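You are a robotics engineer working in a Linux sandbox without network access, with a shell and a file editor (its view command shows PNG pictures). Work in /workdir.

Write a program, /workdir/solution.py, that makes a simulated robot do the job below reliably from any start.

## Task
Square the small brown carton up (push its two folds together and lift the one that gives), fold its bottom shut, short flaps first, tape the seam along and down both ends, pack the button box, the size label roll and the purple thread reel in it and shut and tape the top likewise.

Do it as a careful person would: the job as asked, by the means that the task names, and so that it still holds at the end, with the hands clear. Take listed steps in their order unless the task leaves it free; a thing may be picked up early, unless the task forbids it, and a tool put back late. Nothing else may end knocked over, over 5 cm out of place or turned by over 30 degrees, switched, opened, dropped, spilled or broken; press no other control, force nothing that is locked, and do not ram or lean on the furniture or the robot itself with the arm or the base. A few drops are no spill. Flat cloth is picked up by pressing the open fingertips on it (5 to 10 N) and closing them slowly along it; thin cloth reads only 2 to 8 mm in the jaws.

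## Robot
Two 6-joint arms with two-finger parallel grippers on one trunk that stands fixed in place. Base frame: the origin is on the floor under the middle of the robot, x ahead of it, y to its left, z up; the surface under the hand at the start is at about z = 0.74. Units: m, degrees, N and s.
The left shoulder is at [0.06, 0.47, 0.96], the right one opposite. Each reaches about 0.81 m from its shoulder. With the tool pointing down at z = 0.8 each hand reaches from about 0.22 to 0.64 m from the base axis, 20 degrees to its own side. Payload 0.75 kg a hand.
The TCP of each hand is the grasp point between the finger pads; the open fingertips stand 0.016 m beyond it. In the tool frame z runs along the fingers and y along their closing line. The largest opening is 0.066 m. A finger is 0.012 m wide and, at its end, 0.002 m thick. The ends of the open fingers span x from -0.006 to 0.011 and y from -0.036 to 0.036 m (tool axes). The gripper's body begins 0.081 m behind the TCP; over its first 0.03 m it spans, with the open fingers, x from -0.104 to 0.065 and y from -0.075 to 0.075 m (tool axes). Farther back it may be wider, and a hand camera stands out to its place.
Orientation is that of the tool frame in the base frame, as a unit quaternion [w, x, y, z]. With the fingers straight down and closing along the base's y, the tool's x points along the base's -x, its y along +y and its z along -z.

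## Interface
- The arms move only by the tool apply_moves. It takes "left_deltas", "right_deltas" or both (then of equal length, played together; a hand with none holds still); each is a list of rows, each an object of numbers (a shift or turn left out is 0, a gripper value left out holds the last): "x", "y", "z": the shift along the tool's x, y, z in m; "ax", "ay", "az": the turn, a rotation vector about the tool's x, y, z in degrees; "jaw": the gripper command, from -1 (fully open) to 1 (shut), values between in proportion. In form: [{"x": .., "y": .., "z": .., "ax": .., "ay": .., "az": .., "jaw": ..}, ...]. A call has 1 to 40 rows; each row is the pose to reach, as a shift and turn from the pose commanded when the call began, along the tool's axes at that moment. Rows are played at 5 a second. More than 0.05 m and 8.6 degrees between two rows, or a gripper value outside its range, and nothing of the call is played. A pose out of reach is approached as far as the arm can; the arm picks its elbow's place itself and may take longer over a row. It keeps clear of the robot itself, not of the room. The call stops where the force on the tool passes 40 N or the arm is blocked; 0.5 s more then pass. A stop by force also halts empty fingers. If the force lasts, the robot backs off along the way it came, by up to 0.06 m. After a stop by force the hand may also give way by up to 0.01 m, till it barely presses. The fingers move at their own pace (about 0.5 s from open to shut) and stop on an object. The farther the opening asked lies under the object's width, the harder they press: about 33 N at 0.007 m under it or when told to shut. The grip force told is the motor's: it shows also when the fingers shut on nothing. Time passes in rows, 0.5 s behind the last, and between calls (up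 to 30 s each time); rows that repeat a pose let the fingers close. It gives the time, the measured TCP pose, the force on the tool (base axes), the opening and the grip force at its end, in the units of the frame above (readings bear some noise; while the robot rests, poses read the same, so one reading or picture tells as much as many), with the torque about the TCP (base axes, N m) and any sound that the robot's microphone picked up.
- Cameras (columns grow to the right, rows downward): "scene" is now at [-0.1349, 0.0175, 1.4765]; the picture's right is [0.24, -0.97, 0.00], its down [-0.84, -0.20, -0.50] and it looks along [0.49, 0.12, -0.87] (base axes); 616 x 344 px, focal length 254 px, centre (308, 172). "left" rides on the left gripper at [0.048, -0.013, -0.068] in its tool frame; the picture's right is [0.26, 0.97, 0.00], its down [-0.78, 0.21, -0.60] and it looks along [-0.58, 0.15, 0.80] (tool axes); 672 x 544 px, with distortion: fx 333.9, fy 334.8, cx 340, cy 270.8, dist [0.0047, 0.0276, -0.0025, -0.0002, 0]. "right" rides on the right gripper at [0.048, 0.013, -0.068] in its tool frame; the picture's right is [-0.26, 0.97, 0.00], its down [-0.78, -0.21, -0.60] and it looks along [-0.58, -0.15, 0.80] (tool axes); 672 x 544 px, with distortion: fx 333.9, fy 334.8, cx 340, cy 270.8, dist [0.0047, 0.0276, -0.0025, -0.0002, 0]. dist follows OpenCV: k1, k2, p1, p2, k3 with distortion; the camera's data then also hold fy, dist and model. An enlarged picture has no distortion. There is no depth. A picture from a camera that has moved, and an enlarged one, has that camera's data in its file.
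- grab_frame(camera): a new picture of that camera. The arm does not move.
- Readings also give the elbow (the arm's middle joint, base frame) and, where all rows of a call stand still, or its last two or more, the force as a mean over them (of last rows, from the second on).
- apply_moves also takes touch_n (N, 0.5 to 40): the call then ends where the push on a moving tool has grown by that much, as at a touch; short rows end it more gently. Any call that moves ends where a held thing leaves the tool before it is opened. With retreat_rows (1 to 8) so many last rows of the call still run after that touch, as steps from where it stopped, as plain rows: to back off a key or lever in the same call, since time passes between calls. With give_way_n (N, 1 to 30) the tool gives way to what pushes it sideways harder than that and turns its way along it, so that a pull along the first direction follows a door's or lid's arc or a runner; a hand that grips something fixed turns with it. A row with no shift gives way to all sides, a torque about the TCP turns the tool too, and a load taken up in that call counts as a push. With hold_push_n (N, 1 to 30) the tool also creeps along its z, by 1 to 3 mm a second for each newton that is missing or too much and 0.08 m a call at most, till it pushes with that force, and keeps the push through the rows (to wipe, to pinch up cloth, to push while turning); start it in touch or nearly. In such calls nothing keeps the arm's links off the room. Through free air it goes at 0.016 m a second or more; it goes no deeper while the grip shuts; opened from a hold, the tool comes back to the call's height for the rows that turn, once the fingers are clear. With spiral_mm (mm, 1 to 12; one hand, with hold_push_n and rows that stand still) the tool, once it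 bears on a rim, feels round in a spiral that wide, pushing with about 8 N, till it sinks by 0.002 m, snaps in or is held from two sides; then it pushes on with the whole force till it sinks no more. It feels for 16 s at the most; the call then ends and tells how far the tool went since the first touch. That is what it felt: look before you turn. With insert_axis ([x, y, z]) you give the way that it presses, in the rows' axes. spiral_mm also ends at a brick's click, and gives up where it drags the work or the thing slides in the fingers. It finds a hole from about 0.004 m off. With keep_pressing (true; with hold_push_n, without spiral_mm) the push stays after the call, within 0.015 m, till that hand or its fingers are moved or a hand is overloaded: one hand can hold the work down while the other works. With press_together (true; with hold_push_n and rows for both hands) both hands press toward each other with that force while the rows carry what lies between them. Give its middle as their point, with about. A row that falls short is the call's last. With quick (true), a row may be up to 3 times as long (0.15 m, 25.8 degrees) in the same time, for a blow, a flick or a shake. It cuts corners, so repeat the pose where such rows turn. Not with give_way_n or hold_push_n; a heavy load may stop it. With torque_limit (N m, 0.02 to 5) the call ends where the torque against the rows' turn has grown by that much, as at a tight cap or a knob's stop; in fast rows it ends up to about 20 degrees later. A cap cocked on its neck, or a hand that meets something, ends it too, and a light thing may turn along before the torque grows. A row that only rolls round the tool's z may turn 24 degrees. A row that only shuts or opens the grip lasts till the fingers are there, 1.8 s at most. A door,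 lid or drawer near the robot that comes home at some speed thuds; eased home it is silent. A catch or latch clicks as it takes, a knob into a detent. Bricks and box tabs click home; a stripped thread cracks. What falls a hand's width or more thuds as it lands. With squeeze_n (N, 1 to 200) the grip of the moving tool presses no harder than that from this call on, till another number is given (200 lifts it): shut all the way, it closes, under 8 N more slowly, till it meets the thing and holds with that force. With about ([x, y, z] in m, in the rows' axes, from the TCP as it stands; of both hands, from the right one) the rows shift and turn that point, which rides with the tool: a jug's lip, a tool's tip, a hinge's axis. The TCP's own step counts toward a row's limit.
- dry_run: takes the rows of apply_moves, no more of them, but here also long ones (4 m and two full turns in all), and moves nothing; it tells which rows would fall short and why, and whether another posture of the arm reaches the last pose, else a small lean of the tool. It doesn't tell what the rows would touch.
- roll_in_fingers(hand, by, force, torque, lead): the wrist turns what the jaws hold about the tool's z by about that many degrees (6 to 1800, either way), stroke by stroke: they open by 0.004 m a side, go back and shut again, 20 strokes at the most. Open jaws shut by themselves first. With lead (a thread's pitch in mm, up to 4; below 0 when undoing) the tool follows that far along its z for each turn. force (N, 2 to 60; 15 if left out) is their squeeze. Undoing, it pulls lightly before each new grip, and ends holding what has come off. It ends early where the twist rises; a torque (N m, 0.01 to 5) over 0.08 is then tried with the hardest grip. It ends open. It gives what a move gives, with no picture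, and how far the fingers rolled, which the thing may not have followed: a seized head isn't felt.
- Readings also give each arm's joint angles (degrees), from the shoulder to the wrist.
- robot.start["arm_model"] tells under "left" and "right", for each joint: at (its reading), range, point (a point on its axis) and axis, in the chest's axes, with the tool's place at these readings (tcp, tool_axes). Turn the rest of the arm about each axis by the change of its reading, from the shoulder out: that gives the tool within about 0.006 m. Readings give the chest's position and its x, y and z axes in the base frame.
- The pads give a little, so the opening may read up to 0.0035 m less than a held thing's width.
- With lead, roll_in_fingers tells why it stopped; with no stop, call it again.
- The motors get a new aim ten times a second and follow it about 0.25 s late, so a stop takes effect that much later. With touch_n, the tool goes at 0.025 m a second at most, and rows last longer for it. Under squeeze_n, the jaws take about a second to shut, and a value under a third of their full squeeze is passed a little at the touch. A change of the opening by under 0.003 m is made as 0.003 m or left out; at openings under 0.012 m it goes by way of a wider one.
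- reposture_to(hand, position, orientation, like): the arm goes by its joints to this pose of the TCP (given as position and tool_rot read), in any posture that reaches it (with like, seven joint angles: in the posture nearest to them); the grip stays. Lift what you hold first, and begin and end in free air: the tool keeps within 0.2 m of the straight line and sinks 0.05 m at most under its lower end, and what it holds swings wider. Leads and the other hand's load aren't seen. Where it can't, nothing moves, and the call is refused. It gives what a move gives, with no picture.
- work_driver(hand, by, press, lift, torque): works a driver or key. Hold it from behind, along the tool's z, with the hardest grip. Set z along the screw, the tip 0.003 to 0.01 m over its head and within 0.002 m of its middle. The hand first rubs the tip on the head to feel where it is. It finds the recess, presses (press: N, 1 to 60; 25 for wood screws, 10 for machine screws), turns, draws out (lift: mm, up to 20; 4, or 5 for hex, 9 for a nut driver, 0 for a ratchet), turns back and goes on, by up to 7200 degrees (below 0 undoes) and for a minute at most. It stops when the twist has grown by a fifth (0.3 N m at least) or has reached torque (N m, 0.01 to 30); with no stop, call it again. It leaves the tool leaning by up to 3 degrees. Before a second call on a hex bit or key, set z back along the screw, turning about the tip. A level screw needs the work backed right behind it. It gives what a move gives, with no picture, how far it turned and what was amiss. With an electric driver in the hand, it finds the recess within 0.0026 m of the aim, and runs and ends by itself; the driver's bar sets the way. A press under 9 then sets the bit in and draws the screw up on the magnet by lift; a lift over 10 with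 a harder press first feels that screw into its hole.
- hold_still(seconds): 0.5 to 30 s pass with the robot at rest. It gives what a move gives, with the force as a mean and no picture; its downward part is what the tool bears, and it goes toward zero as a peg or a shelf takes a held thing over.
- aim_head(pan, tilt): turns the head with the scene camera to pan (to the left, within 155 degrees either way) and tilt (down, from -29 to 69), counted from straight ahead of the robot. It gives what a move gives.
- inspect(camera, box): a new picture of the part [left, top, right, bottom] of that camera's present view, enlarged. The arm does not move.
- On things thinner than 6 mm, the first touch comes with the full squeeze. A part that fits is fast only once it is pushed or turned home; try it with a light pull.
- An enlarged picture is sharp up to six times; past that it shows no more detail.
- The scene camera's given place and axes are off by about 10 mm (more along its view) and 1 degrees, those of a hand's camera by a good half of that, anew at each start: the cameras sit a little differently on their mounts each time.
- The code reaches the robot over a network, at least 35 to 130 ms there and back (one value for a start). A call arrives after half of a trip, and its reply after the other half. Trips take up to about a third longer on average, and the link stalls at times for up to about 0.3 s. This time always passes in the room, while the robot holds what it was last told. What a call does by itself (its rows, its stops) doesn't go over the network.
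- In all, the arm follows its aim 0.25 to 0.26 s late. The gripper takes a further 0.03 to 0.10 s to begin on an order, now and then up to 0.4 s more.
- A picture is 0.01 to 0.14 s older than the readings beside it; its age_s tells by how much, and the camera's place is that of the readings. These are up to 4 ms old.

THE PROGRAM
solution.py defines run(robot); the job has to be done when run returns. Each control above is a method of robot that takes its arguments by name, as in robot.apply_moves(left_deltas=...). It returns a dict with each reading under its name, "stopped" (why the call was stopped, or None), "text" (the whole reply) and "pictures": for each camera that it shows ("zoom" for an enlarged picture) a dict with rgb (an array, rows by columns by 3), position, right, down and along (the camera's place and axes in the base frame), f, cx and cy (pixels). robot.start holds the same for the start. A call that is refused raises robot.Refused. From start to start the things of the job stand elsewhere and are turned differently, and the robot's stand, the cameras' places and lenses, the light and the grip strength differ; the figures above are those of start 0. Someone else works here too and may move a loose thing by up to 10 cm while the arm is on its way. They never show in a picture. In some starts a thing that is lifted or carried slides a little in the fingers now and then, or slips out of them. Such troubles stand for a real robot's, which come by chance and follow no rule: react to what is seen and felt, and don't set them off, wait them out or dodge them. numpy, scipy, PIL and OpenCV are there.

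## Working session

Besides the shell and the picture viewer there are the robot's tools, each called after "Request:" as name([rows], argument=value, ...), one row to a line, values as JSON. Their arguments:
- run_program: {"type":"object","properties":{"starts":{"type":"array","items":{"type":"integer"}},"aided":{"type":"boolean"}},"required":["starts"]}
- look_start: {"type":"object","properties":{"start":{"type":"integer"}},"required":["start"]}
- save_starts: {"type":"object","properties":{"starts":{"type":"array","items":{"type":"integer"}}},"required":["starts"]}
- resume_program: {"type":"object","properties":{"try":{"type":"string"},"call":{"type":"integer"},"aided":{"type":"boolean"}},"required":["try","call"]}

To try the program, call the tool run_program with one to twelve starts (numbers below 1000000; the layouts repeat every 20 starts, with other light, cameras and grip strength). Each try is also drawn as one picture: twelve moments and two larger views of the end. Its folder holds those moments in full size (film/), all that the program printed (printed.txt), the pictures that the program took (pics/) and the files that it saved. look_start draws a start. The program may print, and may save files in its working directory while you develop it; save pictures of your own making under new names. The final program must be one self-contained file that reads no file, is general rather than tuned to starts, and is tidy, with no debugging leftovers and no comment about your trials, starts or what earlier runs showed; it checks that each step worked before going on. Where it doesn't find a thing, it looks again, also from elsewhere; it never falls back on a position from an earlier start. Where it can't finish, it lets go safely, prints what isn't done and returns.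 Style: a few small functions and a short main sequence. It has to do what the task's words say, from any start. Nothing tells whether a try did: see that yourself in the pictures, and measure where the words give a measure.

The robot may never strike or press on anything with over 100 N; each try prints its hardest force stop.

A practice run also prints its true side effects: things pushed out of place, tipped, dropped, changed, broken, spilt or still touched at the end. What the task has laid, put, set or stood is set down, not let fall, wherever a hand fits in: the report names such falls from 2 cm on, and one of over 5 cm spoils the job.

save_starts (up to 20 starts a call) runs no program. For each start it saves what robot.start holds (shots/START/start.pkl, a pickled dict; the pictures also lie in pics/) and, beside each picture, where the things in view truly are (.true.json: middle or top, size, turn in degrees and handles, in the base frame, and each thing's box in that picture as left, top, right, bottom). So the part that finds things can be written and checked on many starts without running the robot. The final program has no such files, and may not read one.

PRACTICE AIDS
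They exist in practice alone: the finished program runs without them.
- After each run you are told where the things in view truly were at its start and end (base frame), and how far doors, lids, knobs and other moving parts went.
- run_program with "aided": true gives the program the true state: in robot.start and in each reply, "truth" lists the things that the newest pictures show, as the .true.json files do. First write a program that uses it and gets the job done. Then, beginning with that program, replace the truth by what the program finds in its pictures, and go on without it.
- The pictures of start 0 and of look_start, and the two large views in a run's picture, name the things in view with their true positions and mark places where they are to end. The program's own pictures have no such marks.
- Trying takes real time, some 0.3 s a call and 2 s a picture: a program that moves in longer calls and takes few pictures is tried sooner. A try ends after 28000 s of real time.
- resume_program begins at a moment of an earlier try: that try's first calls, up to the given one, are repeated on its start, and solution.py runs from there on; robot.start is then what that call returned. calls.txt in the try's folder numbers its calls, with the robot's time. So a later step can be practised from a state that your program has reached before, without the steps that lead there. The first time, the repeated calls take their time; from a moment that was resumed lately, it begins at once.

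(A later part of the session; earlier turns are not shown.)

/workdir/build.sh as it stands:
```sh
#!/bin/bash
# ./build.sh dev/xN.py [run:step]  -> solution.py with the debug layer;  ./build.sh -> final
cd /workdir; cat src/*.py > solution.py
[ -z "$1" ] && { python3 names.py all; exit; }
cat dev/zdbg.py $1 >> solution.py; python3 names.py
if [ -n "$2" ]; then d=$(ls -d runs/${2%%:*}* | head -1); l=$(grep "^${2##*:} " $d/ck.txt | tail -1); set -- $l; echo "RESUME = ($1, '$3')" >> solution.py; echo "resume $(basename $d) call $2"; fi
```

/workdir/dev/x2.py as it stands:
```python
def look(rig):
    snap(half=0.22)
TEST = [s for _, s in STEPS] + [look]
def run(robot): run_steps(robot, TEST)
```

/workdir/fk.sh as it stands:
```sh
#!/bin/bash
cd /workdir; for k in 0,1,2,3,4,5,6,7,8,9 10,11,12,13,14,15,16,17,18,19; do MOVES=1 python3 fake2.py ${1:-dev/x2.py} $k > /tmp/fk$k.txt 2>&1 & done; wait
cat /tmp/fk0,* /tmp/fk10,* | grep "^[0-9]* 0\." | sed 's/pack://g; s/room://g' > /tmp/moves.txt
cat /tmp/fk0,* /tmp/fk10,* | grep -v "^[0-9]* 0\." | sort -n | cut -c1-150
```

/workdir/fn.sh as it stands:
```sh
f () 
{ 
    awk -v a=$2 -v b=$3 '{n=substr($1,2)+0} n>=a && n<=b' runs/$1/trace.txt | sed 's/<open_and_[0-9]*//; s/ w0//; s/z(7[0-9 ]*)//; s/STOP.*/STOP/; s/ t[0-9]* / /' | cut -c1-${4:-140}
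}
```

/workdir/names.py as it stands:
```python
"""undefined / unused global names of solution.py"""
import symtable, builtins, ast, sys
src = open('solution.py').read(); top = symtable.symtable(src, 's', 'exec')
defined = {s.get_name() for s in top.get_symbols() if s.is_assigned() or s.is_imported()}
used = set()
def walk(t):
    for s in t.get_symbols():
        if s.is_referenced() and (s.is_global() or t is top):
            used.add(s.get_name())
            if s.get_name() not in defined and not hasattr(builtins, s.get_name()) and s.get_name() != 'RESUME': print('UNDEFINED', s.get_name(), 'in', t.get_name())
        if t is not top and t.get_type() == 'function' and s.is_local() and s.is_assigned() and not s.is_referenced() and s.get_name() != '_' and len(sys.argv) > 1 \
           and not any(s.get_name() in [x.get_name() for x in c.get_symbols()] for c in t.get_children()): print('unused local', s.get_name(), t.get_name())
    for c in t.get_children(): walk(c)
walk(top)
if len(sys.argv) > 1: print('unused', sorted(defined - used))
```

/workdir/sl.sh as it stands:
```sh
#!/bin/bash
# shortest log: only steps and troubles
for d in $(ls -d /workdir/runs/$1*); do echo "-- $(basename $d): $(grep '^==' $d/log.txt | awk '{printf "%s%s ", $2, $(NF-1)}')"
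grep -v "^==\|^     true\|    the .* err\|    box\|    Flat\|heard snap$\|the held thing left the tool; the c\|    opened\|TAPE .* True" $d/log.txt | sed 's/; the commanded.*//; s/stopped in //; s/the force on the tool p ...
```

```bash
cd /workdir && ./fk.sh 2>&1 | cut -c1-170 | head -12; ./build.sh dev/x2.py
```

```text
park                 L reach          -5 lay 13 @L reach | lays 13 lines L reach
t=1266
t=1278
3make_room           L reach          -1 lay 14 @1562 | lays 14 lines 1562
4open_and_stand      L button box      1 lay 19 @953 | lays 17,19 lines 953,969,973
4open_and_stand      L button box    -16 lay 1 @969 | lays 1,4,5,6,9 lines 950,953,969,973
4open_and_stand      L q2              2 lay 13 @953 | lays 12,13 lines 950,953,969,973
4open_and_stand      L reach         -12 lay 12 @969 | lays 12,13 lines 953,969
4open_and_stand      L table           2 lay 7 @953 | lays 0,1,2,3,4,5,6,7,8,9 lines 953,969
4open_and_stand      L table           3 lay 19 @953 | lays 10,11,13,14,15,16,17,18,19 lines 953,969
4open_and_stand      R button box      5 lay 7 @911 | lays 7 lines 911,913
4open_and_stand      R gun             6 lay 7 @965 | lays 7 lines 965
```

Request:
run_program(starts=[31,32,73,34,35,36,38,39], aided=true)

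```text
start 31: the program ran to its end; ended at 3096 s after 1287 calls; force stops 0; side effects: none; picture: runs/092_start31/film.png
truly, at the start (base frame, m): small brown carton middle [0.477, -0.015, 0.742], turned -90.0 degrees; button box middle [0.45, 0.182, 0.756], turned -127.0 degrees; small brown carton inside top [0.435, -0.015, 0.808], turned -90.0 degrees; size label roll middle [0.542, 0.146, 0.755], turned 175.0 degrees; purple thread reel middle [0.683, 0.195, 0.769], turned 120.0 degrees; small brown carton back bottom flap middle [0.396, -0.145, 0.75], turned to 0.0 degrees (shut 90.0, open 0.0); small brown carton back wall middle [0.477, -0.145, 0.75], turned to 178.0 degrees (shut 90.0, open 0.0); small brown carton front bottom flap middle [0.396, -0.015, 0.742], turned to 0.0 degrees (shut 90.0, open 0.0); small brown carton back top flap middle [0.558, -0.145, 0.75], turned to 0.0 degrees (shut 90.0, open 0.0); small brown carton left bottom flap middle [0.4, 0.015, 0.748], turned to 0.0 degrees (shut 90.0, open 0.0); small brown carton left wall middle [0.477, 0.015, 0.748], turned to 2.0 degrees (shut 90.0, open 0.0); red tape gun middle [0.526, -0.356, 0.769], turned 10.0 degrees; small brown carton front top flap middle [0.558, -0.015, 0.742], turned to 0.0 degrees (shut 90.0, open 0.0); small brown carton left top flap middle [0.554, 0.015, 0.748], turned to 0.0 degrees (shut 90.0, open 0.0); green thumb knob middle [0.449, 0.31, 0.757], turned -90.0 degrees; tension spring middle [0.449, 0.36, 0.757], turned -90.0 degrees
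truly, at the end (base frame, m): small brown carton middle [0.452, -0.056, 0.79], turned -29.0 degrees; button box middle [0.396, -0.079, 0.763], turned -120.0 degrees; small brown carton inside top [0.42, -0.114, 0.748], turned -29.0 degrees; size label roll middle [0.47, -0.097, 0.762], turned 165.0 degrees; purple thread reel middle [0.412, -0.14, 0.772], turned -94.0 degrees; tension spring middle [0.449, 0.36, 0.757], turned -90.0 degrees; green thumb knob middle [0.449, 0.31, 0.757], turned -90.0 degrees; tension spring middle [0.501, 0.36, 0.757], turned -90.0 degrees; blue thumb knob middle [0.501, 0.31, 0.757], turned -90.0 degrees; yellow t-shirt middle [0.536, -0.607, 0.763], its own corners (two of the hem, then the upper outer ends) [[0.447, -0.627, 0.742], [0.517, -0.686, 0.755], [0.591, -0.695, 0.751], [0.501, -0.506, 0.741]], the middle of its top edge [0.643, -0.64, 0.754], 24% lying open; eyelet bar middle [0.462, 0.54, 0.75], turned -88.0 degrees; spring peg board middle [0.527, 0.335, 0.747], turned -90.0 degrees; tension spring middle [0.553, 0.36, 0.757], turned -90.0 degrees; yellow thumb knob middle [0.553, 0.31, 0.757], turned -90.0 degrees
truly, parts that move: small brown carton back bottom flap turns from 90 (shut) to 0 (open) degrees: 0 at the start, -3.5 to 90.4 on the way, 90 at the end; small brown carton back wall turns from 90 (shut) to 0 (open) degrees: 178 at the start, 46.9 to 178 on the way, 91.5 at the end; small brown carton front bottom flap turns from 90 (shut) to 0 (open) degrees: 0 at the start, -1.4 to 90.4 on the way, 90 at the end; small brown carton back top flap turns from 90 (shut) to 0 (open) degrees: 0 at the start, -1.4 to 90.4 on the way, 88.2 at the end; small brown carton left bottom flap turns from 90 (shut) to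 0 (open) degrees: 0 at the start, -1.1 to 142.8 on the way, 89.6 at the end; small brown carton left wall turns from 90 (shut) to 0 (open) degrees: 2 at the start, 2 to 133.1 on the way, 88.5 at the end; small brown carton front top flap turns from 90 (shut) to 0 (open) degrees: 0 at the start, -2.7 to 90.4 on the way, 90.3 at the end; small brown carton left top flap turns from 90 (shut) to 0 (open) degrees: 0 at the start, -0.5 to 142.6 on the way, 90 at the end

start 32: the program ran to its end; ended at 220 s after 145 calls; force stops 0; side effects: parcel on the floor; picture: runs/092_start32/film.png
truly, at the start (base frame, m): small brown carton middle [0.387, -0.248, 0.742], turned -98.0 degrees; button box middle [0.328, 0.02, 0.756], turned -165.0 degrees; small brown carton inside top [0.346, -0.243, 0.808], turned -98.0 degrees; size label roll middle [0.367, -0.063, 0.755], turned 95.0 degrees; purple thread reel middle [0.52, -0.057, 0.769], turned -29.0 degrees; small brown carton back bottom flap middle [0.289, -0.366, 0.75], turned to 0.0 degrees (shut 90.0, open 0.0); small brown carton back wall middle [0.369, -0.377, 0.75], turned to 178.0 degrees (shut 90.0, open 0.0); small brown carton front bottom flap middle [0.307, -0.237, 0.742], turned to 0.0 degrees (shut 90.0, open 0.0); small brown carton left bottom flap middle [0.315, -0.208, 0.748], turned to 0.0 degrees (shut 90.0, open 0.0); small brown carton left wall middle [0.391, -0.219, 0.748], turned to 2.0 degrees (shut 90.0, open 0.0); small brown carton back top flap middle [0.45, -0.388, 0.75], turned to 0.0 degrees (shut 90.0, open 0.0); green thumb knob middle [0.399, 0.11, 0.757], turned -90.0 degrees; small brown carton front top flap middle [0.468, -0.26, 0.742], turned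 to 0.0 degrees (shut 90.0, open 0.0); small brown carton left top flap middle [0.468, -0.229, 0.748], turned to 0.0 degrees (shut 90.0, open 0.0); tension spring middle [0.399, 0.16, 0.757], turned -90.0 degrees; blue thumb knob middle [0.451, 0.11, 0.757], turned -90.0 degrees
truly, at the end (base frame, m): small brown carton middle [0.177, -0.265, 0.037], turned -122.0 degrees; button box middle [0.328, 0.02, 0.756], turned -165.0 degrees; size label roll middle [0.417, -0.035, 0.755], turned 102.0 degrees; purple thread reel middle [0.52, -0.057, 0.769], turned -29.0 degrees; eyelet bar middle [0.412, 0.34, 0.75], turned -88.0 degrees; red tape gun middle [0.462, -0.558, 0.769], turned 5.0 degrees; tension spring middle [0.399, 0.16, 0.757], turned -90.0 degrees; tension spring middle [0.451, 0.16, 0.757], turned -90.0 degrees; green thumb knob middle [0.399, 0.11, 0.757], turned -90.0 degrees; disc peg board middle [0.477, 0.545, 0.753], turned -90.0 degrees; blue thumb knob middle [0.451, 0.11, 0.757], turned -90.0 degrees; tension spring middle [0.503, 0.16, 0.757], turned -90.0 degrees
truly, parts that move: small brown carton back bottom flap turns from 90 (shut) to 0 (open) degrees: 0 at the start, -6.8 to 0 on the way, -6.8 at the end; small brown carton back wall turns from 90 (shut) to 0 (open) degrees: 178 at the start, 129.6 to 178 on the way, 176 at the end; small brown carton front bottom flap turns from 90 (shut) to 0 (open) degrees: 0 at the start, -1.2 to 0.1 on the way, -0.2 at the end; small brown carton left bottom flap turns from 90 (shut) to 0 (open) degrees: 0 at the start, 0 to 1.2 on the way, 0.7 at the end; small brown carton left wall turns from 90 (shut) to 0 (open) degrees: 2 at the start, 2 to 50.4 on the way, 4 at the end; small brown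 carton back top flap turns from 90 (shut) to 0 (open) degrees: 0 at the start, 0 to 0 on the way, 0 at the end; small brown carton front top flap turns from 90 (shut) to 0 (open) degrees: 0 at the start, 0 to 1.4 on the way, 0.6 at the end; small brown carton left top flap turns from 90 (shut) to 0 (open) degrees: 0 at the start, 0 to 0 on the way, -0 at the end

start 73: the program ran to its end; ended at 272 s after 159 calls; force stops 0; side effects: parcel front bottom is still touched; picture: runs/092_start73/film.png
truly, at the start (base frame, m): small brown carton middle [0.361, -0.241, 0.742], turned -73.0 degrees; button box middle [0.572, 0.003, 0.756], turned -18.0 degrees; small brown carton inside top [0.321, -0.253, 0.808], turned -73.0 degrees; size label roll middle [0.294, -0.04, 0.755], turned -21.0 degrees; purple thread reel middle [0.391, -0.043, 0.769], turned -178.0 degrees; disc peg board middle [0.427, 0.545, 0.753], turned -90.0 degrees; small brown carton back bottom flap middle [0.322, -0.389, 0.75], turned to 0.0 degrees (shut 90.0, open 0.0); small brown carton back wall middle [0.4, -0.365, 0.75], turned to 178.0 degrees (shut 90.0, open 0.0); small brown carton front bottom flap middle [0.284, -0.265, 0.742], turned to 0.0 degrees (shut 90.0, open 0.0); small brown carton left bottom flap middle [0.279, -0.235, 0.748], turned to 0.0 degrees (shut 90.0, open 0.0); guide bridge middle [0.332, 0.775, 0.748], turned -87.0 degrees; small brown carton left wall middle [0.353, -0.212, 0.748], turned to 2.0 degrees (shut 90.0, open 0.0); small brown carton back top flap middle [0.478, -0.341, 0.75], turned to 0.0 degrees (shut 90.0, open 0.0); red tape gun middle [0.404, -0.568, 0.769], turned 10.0 degrees; eyelet bar middle [0.362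, 0.34, 0.75], turned -88.0 degrees; small brown carton left top flap middle [0.427, -0.189, 0.748], turned to 0.0 degrees (shut 90.0, open 0.0)
truly, at the end (base frame, m): small brown carton middle [0.224, -0.178, 0.803], turned -91.0 degrees; button box middle [0.572, 0.003, 0.756], turned -18.0 degrees; small brown carton inside top [0.225, -0.178, 0.882], turned -91.0 degrees; size label roll middle [0.286, -0.021, 0.755], turned -22.0 degrees; purple thread reel middle [0.377, 0.006, 0.769], turned 174.0 degrees; small brown carton right bottom flap middle [0.163, -0.336, 0.857], turned to 1.1 degrees (shut 90.0, open 0.0); small brown carton back bottom flap middle [0.174, -0.305, 0.878], turned to -13.6 degrees (shut 90.0, open 0.0); blue thumb knob middle [0.401, 0.11, 0.757], turned -90.0 degrees; green thumb knob middle [0.349, 0.11, 0.757], turned -90.0 degrees; yellow thumb knob middle [0.453, 0.11, 0.757], turned -90.0 degrees; spring peg board middle [0.427, 0.135, 0.747], turned -90.0 degrees; red thumb knob middle [0.505, 0.11, 0.757], turned -90.0 degrees; small brown carton back wall middle [0.237, -0.306, 0.827], turned to 169.2 degrees (shut 90.0, open 0.0); eyelet bar middle [0.362, 0.34, 0.75], turned -88.0 degrees; tension unit leaflet middle [0.656, 0.34, 0.88], turned -90.0 degrees; small brown carton front bottom flap middle [0.156, -0.177, 0.848], turned to -0.1 degrees (shut 90.0, open 0.0)
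truly, parts that move: small brown carton back bottom flap turns from 90 (shut) to 0 (open) degrees: 0 at the start, -36.1 to 0.4 on the way, -13.6 at the end; small brown carton back wall turns from 90 (shut) to 0 (open) degrees: 178 at the start, 133.2 to 178 on the way, 169.2 at the end; small brown carton front bottom flap turns from 90 (shut) to 0 (open) degrees: 0 at the start, -0.5 to 0.1 on the way, -0.1 at the end; small brown carton left bottom flap turns from 90 (shut) to 0 (open) degrees: 0 at the start, 0 to 0.6 on the way, 0.5 at the end; small brown carton left wall turns from 90 (shut) to 0 (open) degrees: 2 at the start, 2 to 46.8 on the way, 10.7 at the end; small brown carton back top flap turns from 90 (shut) to 0 (open) degrees: 0 at the start, -1.5 to 0 on the way, -0.8 at the end; small brown carton left top flap turns from 90 (shut) to 0 (open) degrees: 0 at the start, -0.1 to 0 on the way, -0.1 at the end; small brown carton front top flap turns from 90 (shut) to 0 (open) degrees: 0 at the start, 0 to 0.8 on the way, 0.8 at the end

start 34: the program ran to its end; ended at 1464 s after 590 calls; force stops 0; side effects: none; picture: runs/092_start34/film.png
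truly, at the start (base frame, m): small brown carton middle [0.404, -0.177, 0.742], turned -103.0 degrees; button box middle [0.343, 0.044, 0.756], turned -17.0 degrees; small brown carton inside top [0.363, -0.167, 0.808], turned -103.0 degrees; size label roll middle [0.458, 0.054, 0.755], turned -153.0 degrees; purple thread reel middle [0.453, -0.02, 0.769], turned -180.0 degrees; green thumb knob middle [0.399, 0.16, 0.757], turned -90.0 degrees; blue thumb knob middle [0.451, 0.16, 0.757], turned -90.0 degrees; tension spring middle [0.399, 0.21, 0.757], turned -90.0 degrees; small brown carton back top flap middle [0.454, -0.322, 0.75], turned to 0.0 degrees (shut 90.0, open 0.0); tension spring middle [0.451, 0.21, 0.757], turned -90.0 degrees; small brown carton back wall middle [0.375, -0.304, 0.75], turned to 178.0 degrees (shut 90.0, open 0.0); yellow thumb knob middle [0.503, 0.16, 0.757], turned -90.0 degrees; spring peg board middle [0.477, 0.185, 0.747], turned -90.0 degrees; tension spring middle [0.503, 0.21, 0.757], turned -90.0 degrees; carton leaflet middle [0.656, -0.216, 0.873], turned -89.0 degrees; small brown carton back bottom flap middle [0.295, -0.285, 0.75], turned to 0.0 degrees (shut 90.0, open 0.0)
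truly, at the end (base frame, m): small brown carton middle [0.405, -0.095, 0.79], turned -37.0 degrees; button box middle [0.346, -0.106, 0.763], turned 50.0 degrees; small brown carton inside top [0.364, -0.148, 0.748], turned -37.0 degrees; size label roll middle [0.417, -0.149, 0.762], turned 80.0 degrees; purple thread reel middle [0.356, -0.185, 0.774], turned -10.0 degrees; eyelet bar middle [0.412, 0.39, 0.75], turned -88.0 degrees; tension spring middle [0.399, 0.21, 0.757], turned -90.0 degrees; tension spring middle [0.451, 0.21, 0.757], turned -90.0 degrees; green thumb knob middle [0.399, 0.16, 0.757], turned -90.0 degrees; blue thumb knob middle [0.451, 0.16, 0.757], turned -90.0 degrees; red tape gun middle [0.522, -0.55, 0.769], turned -9.0 degrees; tension spring middle [0.503, 0.21, 0.757], turned -90.0 degrees; spring peg board middle [0.477, 0.185, 0.747], turned -90.0 degrees; small brown carton back top flap middle [0.349, -0.179, 0.838], turned to 90.1 degrees (shut 90.0, open 0.0); yellow thumb knob middle [0.503, 0.16, 0.757], turned -90.0 degrees; yellow t-shirt middle [0.486, -0.757, 0.763], its own corners (two of the hem, then the upper outer ends) [[0.397, -0.777, 0.742], [0.467, -0.836, 0.755], [0.541, -0.845, 0.751], [0.451, -0.656, 0.741]], the middle of its top edge [0.593, -0.79, 0.754], 24% lying open
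truly, parts that move: small brown carton back top flap turns from 90 (shut) to 0 (open) degrees: 0 at the start, -0.6 to 90.4 on the way, 90.1 at the end; small brown carton back wall turns from 90 (shut) to 0 (open) degrees: 178 at the start, 47.5 to 178 on the way, 92.9 at the end; small brown carton back bottom flap turns from 90 (shut) to 0 (open) degrees: 0 at the start, -1.9 to 90.4 on the way, 90 at the end; small brown carton right bottom flap turns from 90 (shut) to 0 (open) degrees: -0 at the start, -0 to 146.6 on the way, 89.7 at the end; small brown carton front bottom flap turns from 90 (shut) to 0 (open) degrees: 0 at the start, -2.6 to 90.4 on the way, 90 at the end; small brown carton left bottom flap turns from 90 (shut) to 0 (open) degrees: 0 at the start, -5.3 to 146.7 on the way, 89.7 at the end; small brown carton left wall turns from 90 (shut) to 0 (open) degrees: 2 at the start, 2 to 132.5 on the way, 87.1 at the end; small brown carton left top flap turns from 90 (shut) to 0 (open) degrees: 0 at the start, 0 to 145.2 on the way, 90 at the end

start 35: the program ran to its end; ended at 1509 s after 602 calls; force stops 0; side effects: none; picture: runs/092_start35/film.png
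truly, at the start (base frame, m): small brown carton middle [0.343, -0.106, 0.742], turned -102.0 degrees; button box middle [0.306, 0.078, 0.756], turned 87.0 degrees; small brown carton inside top [0.302, -0.098, 0.808], turned -102.0 degrees; size label roll middle [0.432, 0.063, 0.755], turned -145.0 degrees; purple thread reel middle [0.486, 0.164, 0.769], turned 69.0 degrees; small brown carton back wall middle [0.316, -0.234, 0.75], turned to 178.0 degrees (shut 90.0, open 0.0); small brown carton back top flap middle [0.396, -0.25, 0.75], turned to 0.0 degrees (shut 90.0, open 0.0); small brown carton back bottom flap middle [0.237, -0.217, 0.75], turned to 0.0 degrees (shut 90.0, open 0.0); small brown carton front top flap middle [0.423, -0.123, 0.742], turned to 0.0 degrees (shut 90.0, open 0.0); small brown carton left wall middle [0.35, -0.077, 0.748], turned to 2.0 degrees (shut 90.0, open 0.0); small brown carton left top flap middle [0.425, -0.093, 0.748], turned to 0.0 degrees (shut 90.0, open 0.0); small brown carton front bottom flap middle [0.264, -0.089, 0.742], turned to 0.0 degrees (shut 90.0, open 0.0); small brown carton left bottom flap middle [0.274, -0.061, 0.748], turned to 0.0 degrees (shut 90.0, open 0.0); green thumb knob middle [0.349, 0.26, 0.757], turned -90.0 degrees; blue thumb knob middle [0.401, 0.26, 0.757], turned -90.0 degrees; yellow thumb knob middle [0.453, 0.26, 0.757], turned -90.0 degrees
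truly, at the end (base frame, m): small brown carton middle [0.378, -0.064, 0.79], turned -32.0 degrees; button box middle [0.316, -0.084, 0.763], turned 59.0 degrees; size label roll middle [0.393, -0.115, 0.762], turned -168.0 degrees; purple thread reel middle [0.328, -0.16, 0.772], turned 164.0 degrees; tension spring middle [0.349, 0.31, 0.757], turned -90.0 degrees; green thumb knob middle [0.349, 0.26, 0.757], turned -90.0 degrees; tension spring middle [0.401, 0.31, 0.757], turned -90.0 degrees; blue thumb knob middle [0.401, 0.26, 0.757], turned -90.0 degrees; eyelet bar middle [0.362, 0.49, 0.75], turned -88.0 degrees; tension spring middle [0.453, 0.31, 0.757], turned -90.0 degrees; spring peg board middle [0.427, 0.285, 0.747], turned -90.0 degrees; yellow t-shirt middle [0.436, -0.657, 0.763], its own corners (two of the hem, then the upper outer ends) [[0.347, -0.677, 0.742], [0.417, -0.736, 0.755], [0.492, -0.745, 0.751], [0.401, -0.556, 0.741]], the middle of its top edge [0.543, -0.69, 0.754], 24% lying open; yellow thumb knob middle [0.453, 0.26, 0.757], turned -90.0 degrees; tension spring middle [0.505, 0.31, 0.757], turned -90.0 degrees; red thumb knob middle [0.505, 0.26, 0.757], turned -90.0 degrees; red tape gun middle [0.526, -0.434, 0.769], turned 0.0 degrees
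truly, parts that move: small brown carton back wall turns from 90 (shut) to 0 (open) degrees: 178 at the start, 47.4 to 178 on the way, 90.9 at the end; small brown carton back top flap turns from 90 (shut) to 0 (open) degrees: 0 at the start, -1.5 to 90.4 on the way, 90.1 at the end; small brown carton back bottom flap turns from 90 (shut) to 0 (open) degrees: 0 at the start, -1.6 to 90.4 on the way, 90 at the end; small brown carton front top flap turns from 90 (shut) to 0 (open) degrees: 0 at the start, -2.1 to 90.4 on the way, 90.4 at the end; small brown carton left wall turns from 90 (shut) to 0 (open) degrees: 2 at the start, 2 to 132.6 on the way, 89.1 at the end; small brown carton left top flap turns from 90 (shut) to 0 (open) degrees: 0 at the start, 0 to 141.2 on the way, 90 at the end; small brown carton front bottom flap turns from 90 (shut) to 0 (open) degrees: 0 at the start, -1.5 to 90.4 on the way, 90 at the end; small brown carton left bottom flap turns from 90 (shut) to 0 (open) degrees: 0 at the start, -4.8 to 142.5 on the way, 89.7 at the end

start 36: the program ran to its end; ended at 1784 s after 710 calls; force stops 0; side effects: none; picture: runs/092_start36/film.png
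truly, at the start (base frame, m): small brown carton middle [0.361, -0.127, 0.742], turned -87.0 degrees; button box middle [0.302, 0.139, 0.756], turned -161.0 degrees; small brown carton inside top [0.319, -0.128, 0.808], turned -87.0 degrees; size label roll middle [0.324, 0.035, 0.755], turned 93.0 degrees; purple thread reel middle [0.397, 0.042, 0.769], turned -80.0 degrees; green thumb knob middle [0.349, 0.21, 0.757], turned -90.0 degrees; blue thumb knob middle [0.401, 0.21, 0.757], turned -90.0 degrees; small brown carton back wall middle [0.367, -0.256, 0.75], turned to 178.0 degrees (shut 90.0, open 0.0); small brown carton back top flap middle [0.448, -0.253, 0.75], turned to 0.0 degrees (shut 90.0, open 0.0); small brown carton left wall middle [0.36, -0.096, 0.748], turned to 2.0 degrees (shut 90.0, open 0.0); yellow thumb knob middle [0.453, 0.21, 0.757], turned -90.0 degrees; small brown carton left bottom flap middle [0.282, -0.1, 0.748], turned to 0.0 degrees (shut 90.0, open 0.0); small brown carton left top flap middle [0.437, -0.093, 0.748], turned to 0.0 degrees (shut 90.0, open 0.0); tension spring middle [0.349, 0.26, 0.757], turned -90.0 degrees; small brown carton back bottom flap middle [0.285, -0.26, 0.75], turned to 0.0 degrees (shut 90.0, open 0.0); tension spring middle [0.401, 0.26, 0.757], turned -90.0 degrees
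truly, at the end (base frame, m): small brown carton middle [0.352, -0.216, 0.79], turned 144.0 degrees; button box middle [0.366, -0.114, 0.763], turned 54.0 degrees; small brown carton inside top [0.391, -0.161, 0.748], turned 144.0 degrees; size label roll middle [0.439, -0.15, 0.762], turned 177.0 degrees; purple thread reel middle [0.375, -0.195, 0.772], turned 61.0 degrees; tension spring middle [0.349, 0.26, 0.757], turned -90.0 degrees; eyelet bar middle [0.362, 0.44, 0.75], turned -88.0 degrees; tension spring middle [0.401, 0.26, 0.757], turned -90.0 degrees; green thumb knob middle [0.349, 0.21, 0.757], turned -90.0 degrees; red tape gun middle [0.447, -0.477, 0.769], turned 10.0 degrees; blue thumb knob middle [0.401, 0.21, 0.757], turned -90.0 degrees; tension spring middle [0.453, 0.26, 0.757], turned -90.0 degrees; spring peg board middle [0.427, 0.235, 0.747], turned -90.0 degrees; yellow t-shirt middle [0.436, -0.707, 0.763], its own corners (two of the hem, then the upper outer ends) [[0.347, -0.727, 0.742], [0.417, -0.786, 0.755], [0.491, -0.795, 0.751], [0.401, -0.606, 0.741]], the middle of its top edge [0.543, -0.74, 0.754], 24% lying open; yellow thumb knob middle [0.453, 0.21, 0.757], turned -90.0 degrees; red thumb knob middle [0.505, 0.21, 0.757], turned -90.0 degrees
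truly, parts that move: small brown carton back wall turns from 90 (shut) to 0 (open) degrees: 178 at the start, 46.8 to 178 on the way, 92.6 at the end; small brown carton back top flap turns from 90 (shut) to 0 (open) degrees: 0 at the start, -1.7 to 90.4 on the way, 90.4 at the end; small brown carton left wall turns from 90 (shut) to 0 (open) degrees: 2 at the start, 2 to 133.2 on the way, 87.4 at the end; small brown carton left bottom flap turns from 90 (shut) to 0 (open) degrees: 0 at the start, -1.7 to 146.2 on the way, 89.6 at the end; small brown carton left top flap turns from 90 (shut) to 0 (open) degrees: 0 at the start, -0.5 to 144.5 on the way, 90 at the end; small brown carton back bottom flap turns from 90 (shut) to 0 (open) degrees: 0 at the start, -1.5 to 90.4 on the way, 90 at the end; small brown carton front top flap turns from 90 (shut) to 0 (open) degrees: 0 at the start, -1.3 to 90.4 on the way, 90.2 at the end; small brown carton front bottom flap turns from 90 (shut) to 0 (open) degrees: 0 at the start, -0.9 to 90.4 on the way, 90 at the end

start 38: the program ran to its end; ended at 1562 s after 627 calls; force stops 1, the hardest at 41 N; side effects: none; picture: runs/092_start38/film.png
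truly, at the start (base frame, m): small brown carton middle [0.418, -0.084, 0.742], turned -91.0 degrees; button box middle [0.326, 0.103, 0.756], turned -91.0 degrees; small brown carton inside top [0.375, -0.083, 0.808], turned -91.0 degrees; size label roll middle [0.444, 0.068, 0.755], turned -90.0 degrees; purple thread reel middle [0.444, 0.143, 0.769], turned 35.0 degrees; small brown carton left bottom flap middle [0.341, -0.053, 0.748], turned to 0.0 degrees (shut 90.0, open 0.0); green thumb knob middle [0.399, 0.26, 0.757], turned -90.0 degrees; small brown carton left wall middle [0.418, -0.054, 0.748], turned to 2.0 degrees (shut 90.0, open 0.0); blue thumb knob middle [0.451, 0.26, 0.757], turned -90.0 degrees; small brown carton front bottom flap middle [0.336, -0.083, 0.742], turned to 0.0 degrees (shut 90.0, open 0.0); small brown carton back bottom flap middle [0.334, -0.213, 0.75], turned to 0.0 degrees (shut 90.0, open 0.0); tension spring middle [0.399, 0.31, 0.757], turned -90.0 degrees; small brown carton left top flap middle [0.495, -0.055, 0.748], turned to 0.0 degrees (shut 90.0, open 0.0); small brown carton back wall middle [0.416, -0.214, 0.75], turned to 178.0 degrees (shut 90.0, open 0.0); yellow thumb knob middle [0.503, 0.26, 0.757], turned -90.0 degrees; tension spring middle [0.451, 0.31, 0.757], turned -90.0 degrees
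truly, at the end (base frame, m): small brown carton middle [0.432, -0.057, 0.79], turned -33.0 degrees; button box middle [0.363, -0.076, 0.763], turned -124.0 degrees; small brown carton inside top [0.396, -0.113, 0.748], turned -33.0 degrees; size label roll middle [0.443, -0.108, 0.762], turned -84.0 degrees; purple thread reel middle [0.379, -0.147, 0.772], turned -32.0 degrees; tension spring middle [0.399, 0.31, 0.757], turned -90.0 degrees; green thumb knob middle [0.399, 0.26, 0.757], turned -90.0 degrees; tension spring middle [0.451, 0.31, 0.757], turned -90.0 degrees; eyelet bar middle [0.412, 0.49, 0.75], turned -88.0 degrees; blue thumb knob middle [0.451, 0.26, 0.757], turned -90.0 degrees; red tape gun middle [0.45, -0.434, 0.769], turned 13.0 degrees; yellow t-shirt middle [0.486, -0.657, 0.763], its own corners (two of the hem, then the upper outer ends) [[0.397, -0.677, 0.742], [0.467, -0.736, 0.755], [0.541, -0.745, 0.751], [0.451, -0.556, 0.741]], the middle of its top edge [0.593, -0.69, 0.754], 24% lying open; spring peg board middle [0.477, 0.285, 0.747], turned -90.0 degrees; yellow thumb knob middle [0.503, 0.26, 0.757], turned -90.0 degrees; red thumb knob middle [0.555, 0.26, 0.757], turned -90.0 degrees
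truly, parts that move: small brown carton left bottom flap turns from 90 (shut) to 0 (open) degrees: 0 at the start, -1.1 to 142.8 on the way, 89.6 at the end; small brown carton left wall turns from 90 (shut) to 0 (open) degrees: 2 at the start, 2 to 132.6 on the way, 88.5 at the end; small brown carton front bottom flap turns from 90 (shut) to 0 (open) degrees: 0 at the start, -1.5 to 90.4 on the way, 90 at the end; small brown carton back bottom flap turns from 90 (shut) to 0 (open) degrees: 0 at the start, -3.3 to 90.4 on the way, 90 at the end; small brown carton left top flap turns from 90 (shut) to 0 (open) degrees: 0 at the start, -0.5 to 141.6 on the way, 90 at the end; small brown carton back wall turns from 90 (shut) to 0 (open) degrees: 178 at the start, 47.4 to 178 on the way, 91.5 at the end; small brown carton back top flap turns from 90 (shut) to 0 (open) degrees: 0 at the start, -1.2 to 90.4 on the way, 89.9 at the end; small brown carton right bottom flap turns from 90 (shut) to 0 (open) degrees: -0 at the start, -0 to 140.8 on the way, 89.6 at the end

start 39: the program ran to its end; ended at 1657 s after 657 calls; force stops 0; side effects: none; picture: runs/092_start39/film.png
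truly, at the start (base frame, m): small brown carton middle [0.477, -0.015, 0.742], turned -90.0 degrees; button box middle [0.383, 0.146, 0.756], turned 47.0 degrees; small brown carton inside top [0.435, -0.015, 0.808], turned -90.0 degrees; size label roll middle [0.491, 0.146, 0.755], turned 104.0 degrees; purple thread reel middle [0.589, 0.133, 0.769], turned -42.0 degrees; small brown carton back bottom flap middle [0.396, -0.145, 0.75], turned to 0.0 degrees (shut 90.0, open 0.0); small brown carton front bottom flap middle [0.396, -0.015, 0.742], turned to 0.0 degrees (shut 90.0, open 0.0); small brown carton left bottom flap middle [0.4, 0.015, 0.748], turned to 0.0 degrees (shut 90.0, open 0.0); small brown carton back wall middle [0.477, -0.145, 0.75], turned to 178.0 degrees (shut 90.0, open 0.0); small brown carton left wall middle [0.477, 0.015, 0.748], turned to 2.0 degrees (shut 90.0, open 0.0); green thumb knob middle [0.449, 0.31, 0.757], turned -90.0 degrees; blue thumb knob middle [0.501, 0.31, 0.757], turned -90.0 degrees; tension spring middle [0.449, 0.36, 0.757], turned -90.0 degrees; small brown carton back top flap middle [0.558, -0.145, 0.75], turned to 0.0 degrees (shut 90.0, open 0.0); small brown carton left top flap middle [0.554, 0.015, 0.748], turned to 0.0 degrees (shut 90.0, open 0.0); small brown carton front top flap middle [0.558, -0.015, 0.742], turned to 0.0 degrees (shut 90.0, open 0.0)
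truly, at the end (base frame, m): small brown carton middle [0.444, -0.064, 0.79], turned -36.0 degrees; button box middle [0.378, -0.079, 0.763], turned -125.0 degrees; size label roll middle [0.437, -0.106, 0.761], turned 70.0 degrees; purple thread reel middle [0.388, -0.156, 0.772], turned 141.0 degrees; tension spring middle [0.449, 0.36, 0.757], turned -90.0 degrees; green thumb knob middle [0.449, 0.31, 0.757], turned -90.0 degrees; tension spring middle [0.501, 0.36, 0.757], turned -90.0 degrees; blue thumb knob middle [0.501, 0.31, 0.757], turned -90.0 degrees; spring peg board middle [0.527, 0.335, 0.747], turned -90.0 degrees; eyelet bar middle [0.462, 0.54, 0.75], turned -88.0 degrees; yellow t-shirt middle [0.536, -0.607, 0.763], its own corners (two of the hem, then the upper outer ends) [[0.447, -0.627, 0.742], [0.517, -0.686, 0.755], [0.591, -0.695, 0.751], [0.501, -0.506, 0.741]], the middle of its top edge [0.643, -0.64, 0.754], 24% lying open; tension spring middle [0.553, 0.36, 0.757], turned -90.0 degrees; yellow thumb knob middle [0.553, 0.31, 0.757], turned -90.0 degrees
truly, parts that move: small brown carton back bottom flap turns from 90 (shut) to 0 (open) degrees: 0 at the start, -3.5 to 90.4 on the way, 90 at the end; small brown carton front bottom flap turns from 90 (shut) to 0 (open) degrees: 0 at the start, -1.4 to 90.4 on the way, 90 at the end; small brown carton left bottom flap turns from 90 (shut) to 0 (open) degrees: 0 at the start, -1.3 to 144.2 on the way, 89.7 at the end; small brown carton back wall turns from 90 (shut) to 0 (open) degrees: 178 at the start, 47 to 178 on the way, 92.1 at the end; small brown carton left wall turns from 90 (shut) to 0 (open) degrees: 2 at the start, 2 to 133 on the way, 87.9 at the end; small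 brown carton back top flap turns from 90 (shut) to 0 (open) degrees: 0 at the start, -0.8 to 90.4 on the way, 89.9 at the end; small brown carton left top flap turns from 90 (shut) to 0 (open) degrees: 0 at the start, -0.7 to 141.7 on the way, 90 at the end; small brown carton front top flap turns from 90 (shut) to 0 (open) degrees: 0 at the start, -1.3 to 90.4 on the way, 90.4 at the end
```

```bash
cd /workdir; ./sl.sh 092 150 22
```

```text
-- 092_start31: 0#0 1#8 2#39 3#46 4#47 5#100 6#119 7#178 8#203 9#510 10#526 11#724 12#772 13#812 
    cal 8 7 (-9 2 -1) [-0.7  0.1 -0.6] L [ 0.6  0.   0.1 -2.1 -0.4  0. ] R [-1.6 -0.1  0.3  2.   1.   0. ]
    GRIP True 4 -14
    GRIP True -9 -13
    TAPE shows False
    GRIP True 5 -16
    GRIP True -5 -14
    TAPE shows False
    GRIP True 4 -11
    TAPE ran False
    GRIP True -2 -10
    GRIP True 5 -13
  #478 SHORT left hand : row 14 (row 14: joint 2 at its end (1 is at the shoulder); short by 0.005 m and 0.0 degrees)
  #485 heard rip, snap
    GRIP True -8 -11
    MOVED the button box
  #552 DROPPED the button box is not where it was
    GRIP True 4 -12
  #842 heard snap, rip
  #869 SHORT left hand : row 1 (row 1: joint 2 at its end (1 is at the shoulder); short by 0.01 m and 1.0 degrees)
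    GRIP True -8 -12
    TAPE shows False
    GRIP True 5 -14
-- 092_start32: 0#0 1#7 2#38 3#45 4#70 
    cal 8 9 (4 6 13) [ 0.2 -0.6  0.6] L [ 1.3  0.  -0.2 -5.2 -1.9  0. ] R [ 0.4  0.1  0.4 -1.2 -2.7  0. ]
    drag
  #135 heard thud
FAILED Failed('the carton was lost from sight') see_flat:838 < g:1727 < drag_into_reach:918 < open_and_stand:1021 < run_steps:1719
-- 092_start34: 0#0 1#7 2#38 3#45 4#46 5#114 6#131 7#186 8#213 9#293 10#307 11#444 12#483 13#508 14#588 end#589 
    cal 7 8 (-9 -8 0) [ 0.1  1.1 -0.1] L [-1.3 -0.8  0.6  1.4  1.1  0. ] R [ 0.6 -0.4  0.5 -1.5 -0.8  0. ]
    drag
  #89 SHORT left hand : row 11 (row 11: joint 2 at its end (1 is at the shoulder); short by 0.008 m and 1.0 degrees)
    GRIP True 10 -7
    GRIP True -6 -8
    MOVED the label roll
  #394 DROPPED the label roll is not where it was
    GRIP True 9 -2
  #539 heard snap, rip
  #553 SHORT left hand : row 14 (row 14: joint 2 at its end (1 is at the shoulder); short by 0.005 m and 0.0 degrees)
    GRIP True 3 -9
-- 092_start35: 0#0 1#8 2#39 3#46 4#47 5#117 6#137 7#196 8#238 9#312 10#328 11#439 12#485 13#526 14#600 end#601 
    cal 9 9 (-19 13 24) [ 0.2 -0.  -0.6] L [ 1.4  0.1  0.  -5.2  0.8  0. ] R [-1.   0.1 -0.3  2.   0.9  0. ]
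    drag
    GRIP True 11 -4
    GRIP True 0 -8
    GRIP True 11 -3
  #554 heard snap, rip
    GRIP True 1 -6
-- 092_start36: 0#0 1#7 2#38 3#45 4#46 5#115 6#134 7#185 8#224 9#327 10#341 11#473 12#516 13#543 14#708 end#709 
    cal 9 8 (-10 -4 5) [ 0.3 -0.9 -0.6] L [-0.3 -0.5  0.3  0.4 -0.2  0. ] R [-1.1 -0.5  0.7  1.   0.4  0. ]
    drag
  #235 DROPPED something slipped out of the fingers
    GRIP True 3 -6
    GRIP True -10 -6
  #419 DROPPED something slipped out of the fingers
    GRIP True 9 -2
    TAPE ran False
    GRIP True -16 -9
    GRIP True 15 -1
  #661 heard snap, rip
  #685 heard snap, rip
    GRIP True 10 1
-- 092_start38: 0#0 1#8 2#39 3#46 4#47 5#121 6#141 7#205 8#247 9#327 10#342 11#460 12#505 13#546 14#625 end#626 
    cal 9 9 (-3 2 5) [ 0.5  0.2 -0.4] L [-1.3  0.   0.6  2.2 -0.5  0. ] R [-0.8  0.1  0.5  0.8 -0.7  0. ]
    drag
  #82 STOP row 1 (right hand): force at 41 N 
    GRIP True 2 -11
    GRIP True -9 -13
    GRIP True 3 -12
  #602 heard snap, rip
    GRIP True -8 -14
-- 092_start39: 0#0 1#8 2#39 3#46 4#47 5#99 6#117 7#178 8#217 9#295 10#309 11#484 12#529 13#569 14#655 end#656 
    cal 7 7 (0 -3 6) [-0.1  0.5  1.3] L [ 0.2 -0.2  0.3 -1.5 -0.7  0. ] R [-0.4 -0.1  0.6 -0.6 -2.   0. ]
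    GRIP True 2 -9
    GRIP True -6 -13
    GRIP True -3 -12
    GRIP True -13 -14
-- 092_start73: 0#0 1#7 2#38 3#45 4#90 5#154 
    cal 7 9 (-4 6 -2) [-0.4 -0.2  1. ] L [-0.6 -0.4  0.7 -0.9  0.1  0. ] R [-0.1 -0.2  0.9  0.9 -3.1  0. ]
    drag
  #110 SHORT left hand : row 6 (row 6: the arm would meet the robot's body; short by 0.004 m and 0.0 degrees)
  #121 SHORT left hand : row 1 (row 1: the arm would meet the robot's body; short by 0.004 m and 0.0 degrees)
  #158 SHORT right hand : row 13 (row 13: the arm would meet the robot's body; short by 0.004 m and 4.0 degrees)
FAILED Failed('an arm was held up on its way') travel:351 < overbend:1041 < square_up:1061 < run_steps:1719
```

```bash
cd /workdir && . ./fn.sh; grep -v "the .* err" runs/092_start32/log.txt | tail -16 | cut -c1-170; f 092_start32 112 140 200; echo; grep -v "the .* err" runs/092_start73/log.txt | tail -14 | cut -c1-170; f 092_start73 130 154 200
```

```text
== 2 find_everything #38 t=47
     true (387 -248 742) yaw -98.0 tilt 0 z [0.74, 0.743];baw=178.0 lw=2.0
== 3 make_room #45 t=50
    Flat (395 -247) yaw -98.0 err (8 1) 0.0
     true (387 -248 742) yaw -98.0 tilt 0 z [0.74, 0.743];baw=178.0 lw=2.0
== 4 open_and_stand #70 t=92
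    Flat (394 -247) yaw -98.0 err (7 1) -0.0
    drag
    Flat (418 -167) yaw -92.6 err (8 1) 0.4
    opened 52 tilt 6 (427 -180 742) y-94 t0 z(740 744) lw=50 rbof=5
    Flat (424 -179) yaw -93.8 err (-3 1) 0.2
    opened 18 tilt 0 (427 -170 742) y-95 t0 z(740 744) lw=18
    Flat (435 -169) yaw -95.6 err (8 1) -0.6
  #135 heard thud
FAILED Failed('the carton was lost from sight') see_flat:838 < g:1727 < drag_into_reach:918 < open_and_stand:1021 < run_steps:1719
     true (177 -265 37) yaw -122.0 tilt 16 z [0.007, 0.068];babof=-6.8 baw=176.0 ftf=0.6 lbof=0.7 lw=4.0 rbof=1.2
#112 creep229<pin_ledge947 |L (297 -175 757) e(-5 0 -2) F(-5 18 4)
#113 creep229<pin_ledge947 |L (302 -175 757) e(-4 0 -1) F(-6 18 4)
#114 creep229<pin_ledge947 |L (308 -176 757) e(-2 -1 0) F(-7 19 5) || (414 -168 742) y-94 t0  
#115 pin_ledge950<lift_fold964 |L (317 -186 754) e(-1 -10 21) F(-6 15 14) || (423 -177 742) y-95 t0  
#116 lift_fold965 |R (343 -361 768) e(3 -8 1) F(-4 -11 8) w65 || (424 -177 742) y-95 t0  lw=6
#117 lift_fold966 |L (321 -189 754) e(-9 -13 21) F(-9 17 13) |R (344 -320 850) e(3 -6 0) F(5 -4 -11) w66 || (427 -180 742) y-94 t0  lw=50
#118 look396<see_lifte845 || (427 -180 742) y-94 t0  lw=50 rbof=5
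#119 lift_fold968 |R (339 -349 790) e(-1 0 -1) F(-2 2 6) w66 || (428 -180 742) y-94 t0  lw=20
#120 lift_fold969 |R (338 -399 806) e(0 0 0) F(-3 2 -7) w66
#121 lift_fold970 |L (304 -174 856) e(5 1 -8) F(1 0 -5) || (427 -170 742) y-95 t0  lw=18
#122 park355<lift_fold971 |L (301 -165 999) e(1 10 -5) F(5 -10 0) |R (336 -399 943) e(-1 0 -2) F(0 2 -7) w66
#123 travel350<park356 |L (265 359 1059) e(-5 -1 -1) F(4 -3 4) |R (266 -538 1058) e(-4 2 -2) F(2 0 -5) w66
#124 look396<see_lifte845
#125 travel350<stand_up1005 |R (330 -234 870) e(-3 -5 -2) F(1 2 5) w66
#126 stand_up1006 |R (330 -230 811) e(-3 -1 -2) F(1 3 3) w66
#127 settle338<stand_up1007 |R (332 -231 810) e(-1 -2 -3) F(-3 -2 -4) w66
#128 settle338<stand_up1007 |R (334 -229 814) e(1 0 2) F(-1 -1 -7) w66
#129 stand_up1008 |R (410 -236 886) e(1 0 0) F(-2 0 -7) w6 || (462 -172 800) y-94 t31  lw=20
#130 stand_up1008 |R (419 -237 892) e(0 0 -1) F(-2 -1 -6) w2 || (466 -172 805) y-95 t35  babof=-2 lw=19
#131 grip255<stand_up1009 |R (419 -237 893) e(0 0 -1) F(-2 1 -7) w2
#132 stand_up1010 |R (192 -263 959) e(4 0 2) F(6 5 0) w2 || (181 -185 869) y-96 t83 z(820 919) babof=-6 lw=6
#133 settle338<stand_up1011 |R (190 -263 959) e(2 0 2) F(7 4 3) w2 || (180 -185 869) y-96 t82 z(820 919) babof=-6 lw=6
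#134 stand_up1012 |R (189 -263 930) e(1 0 0) F(2 2 4) w3 || (182 -187 839) y-94 t81  babof=-7 lw=4
#135 grip255<stand_up1013 |R (187 -263 928) e(-1 0 -2) F(1 0 2) w40 || (177 -264 37) y-122 t16  babof=-7 lw=4 HEARD thud
#136 stand_up1014 |R (186 -269 989) e(-1 -1 0) F(0 0 -6) w40
#137 park355<stand_up1015 |R (186 -269 990) e(-1 -1 -1) F(0 -1 -6) w40
#138 travel350<park356 |R (266 -539 1059) e(-4 1 -1) F(-1 3 -5) w40 || (177 -265 37) y-122 t16  babof=-7 lw=4
#139 look396<see_box854
#140 look396<see_box854

    Flat (428 -166) yaw -88.0 err (5 2) 1.0
  #110 SHORT left hand out of reach, approached as far as the arm can: row 6 (row 6: the arm would meet the robot's body; short by 0.004 m and 0.0 degrees)
  #121 SHORT left hand out of reach, approached as far as the arm can: row 1 (row 1: the arm would meet the robot's body; short by 0.004 m and 0.0 degrees)
    opened 48 tilt 0 (431 -170 742) y-91 t0 z(740 744) lw=47 rbof=3
    Flat (438 -168) yaw -90.7 err (7 2) 0.3
    opened 17 tilt -0 (433 -168 742) y-91 t0 z(740 744) lw=18
    Flat (441 -165) yaw -90.5 err (8 3) 0.5
    box #154 (152 -228) yaw -122.7 angle 39.2 flaps [0. 0.] err (-78 14) -31.7 true angle 10.7
     true (224 -178 804) yaw -91.0 tilt 33 z [0.776, 0.832];babof=-13.6 batf=-0.8 baw=169.2 ftf=0.8 lw=10.7 rbof=1.1
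== 5 square_up #154 t=253
    box #155 (152 -227) yaw -122.5 angle 39.5 flaps [0. 0.] err (-78 15) -31.5 true angle 10.7
  #158 SHORT right hand out of reach, approached as far as the arm can: row 13 (row 13: the arm would meet the robot's body; short by 0.004 m and 4.0 degrees)
FAILED Failed('an arm was held up on its way') travel:351 < overbend:1041 < square_up:1061 < run_steps:1719
     true (224 -178 803) yaw -91.0 tilt 33 z [0.776, 0.831];babof=-13.6 batf=-0.8 baw=169.2 ftf=0.8 lw=10.7 rbof=1.1
#130 lift_fold966 |L (325 -180 750) e(-16 -3 21) F(-6 10 13) |R (367 -327 852) e(4 -8 1) F(5 -5 -9) w66 || (431 -170 742) y-91 t0  lw=47
#131 look396<see_lifte845 || (431 -170 742) y-91 t0  lw=47 rbof=3
#132 lift_fold968 |R (368 -355 794) e(4 -2 2) F(-2 1 5) w66 || (432 -170 742) y-91 t0  lw=19
#133 lift_fold969 |R (369 -406 809) e(3 -3 2) F(-1 2 -6) w66
#134 lift_fold970 |L (314 -175 850) e(3 3 -9) F(0 0 -5) || (433 -168 742) y-91 t0  lw=18
#135 park355<lift_fold971 |L (310 -159 989) e(-1 19 -10) F(4 -18 2) |R (365 -406 947) e(-1 -3 0) F(0 2 -5) w66
#136 travel350<park356 |L (268 363 1068) e(-2 3 8) F(5 -3 5) |R (264 -541 1059) e(-6 -1 -1) F(2 1 -4) w66
#137 park360<lift_fold971
#138 park360<lift_fold971
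#139 look396<see_lifte845
#140 travel350<stand_up1005 |R (343 -237 868) e(-1 -3 -4) F(1 0 5) w66
#141 stand_up1006 |R (341 -237 808) e(-3 -3 -4) F(0 1 3) w66
#142 settle338<stand_up1007 |R (344 -232 813) e(0 2 1) F(-1 0 -6) w66
#143 stand_up1008 |R (420 -234 882) e(-1 1 -3) F(0 1 -7) w7 || (446 -168 804) y-89 t34  lw=20
#144 stand_up1008 |R (428 -232 892) e(-2 3 -1) F(-3 0 -4) w2 || (448 -167 812) y-89 t38  lw=21
#145 grip255<stand_up1009 |R (428 -231 892) e(-2 3 0) F(-3 1 -4) w2
#146 stand_up1010 |R (157 -258 957) e(4 -1 2) F(6 6 0) w2 || (161 -181 890) y-94 t70 z(842 938) babof=-12 lw=4
#147 stand_up1010 |R (138 -261 960) e(8 -2 3) F(8 5 -1) w3 || (148 -183 896) y-92 t63 z(850 942) babof=-21 lw=2
#148 settle338<stand_up1011 |R (131 -260 958) e(2 -1 1) F(8 2 3) w3 || (143 -183 893) y-90 t60 z(849 937) babof=-24
#149 stand_up1012 |R (130 -254 933) e(1 5 3) F(4 5 11) w3 || (150 -182 866) y-91 t49 z(824 909) babof=-36
#150 grip255<stand_up1013 |R (125 -259 926) e(-4 0 -4) F(2 0 2) w40 || (223 -178 804) y-91 t34  babof=-14 lw=11
#151 stand_up1014 |R (124 -264 988) e(-4 0 -1) F(-2 0 -4) w40
#152 park355<stand_up1015 |R (124 -264 990) e(-4 1 -1) F(-1 0 -6) w40
#153 travel350<park356 |R (266 -538 1060) e(-4 2 0) F(0 3 -5) w40 || (224 -178 804) y-91 t33  babof=-14 lw=11
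#154 look396<see_box854
```

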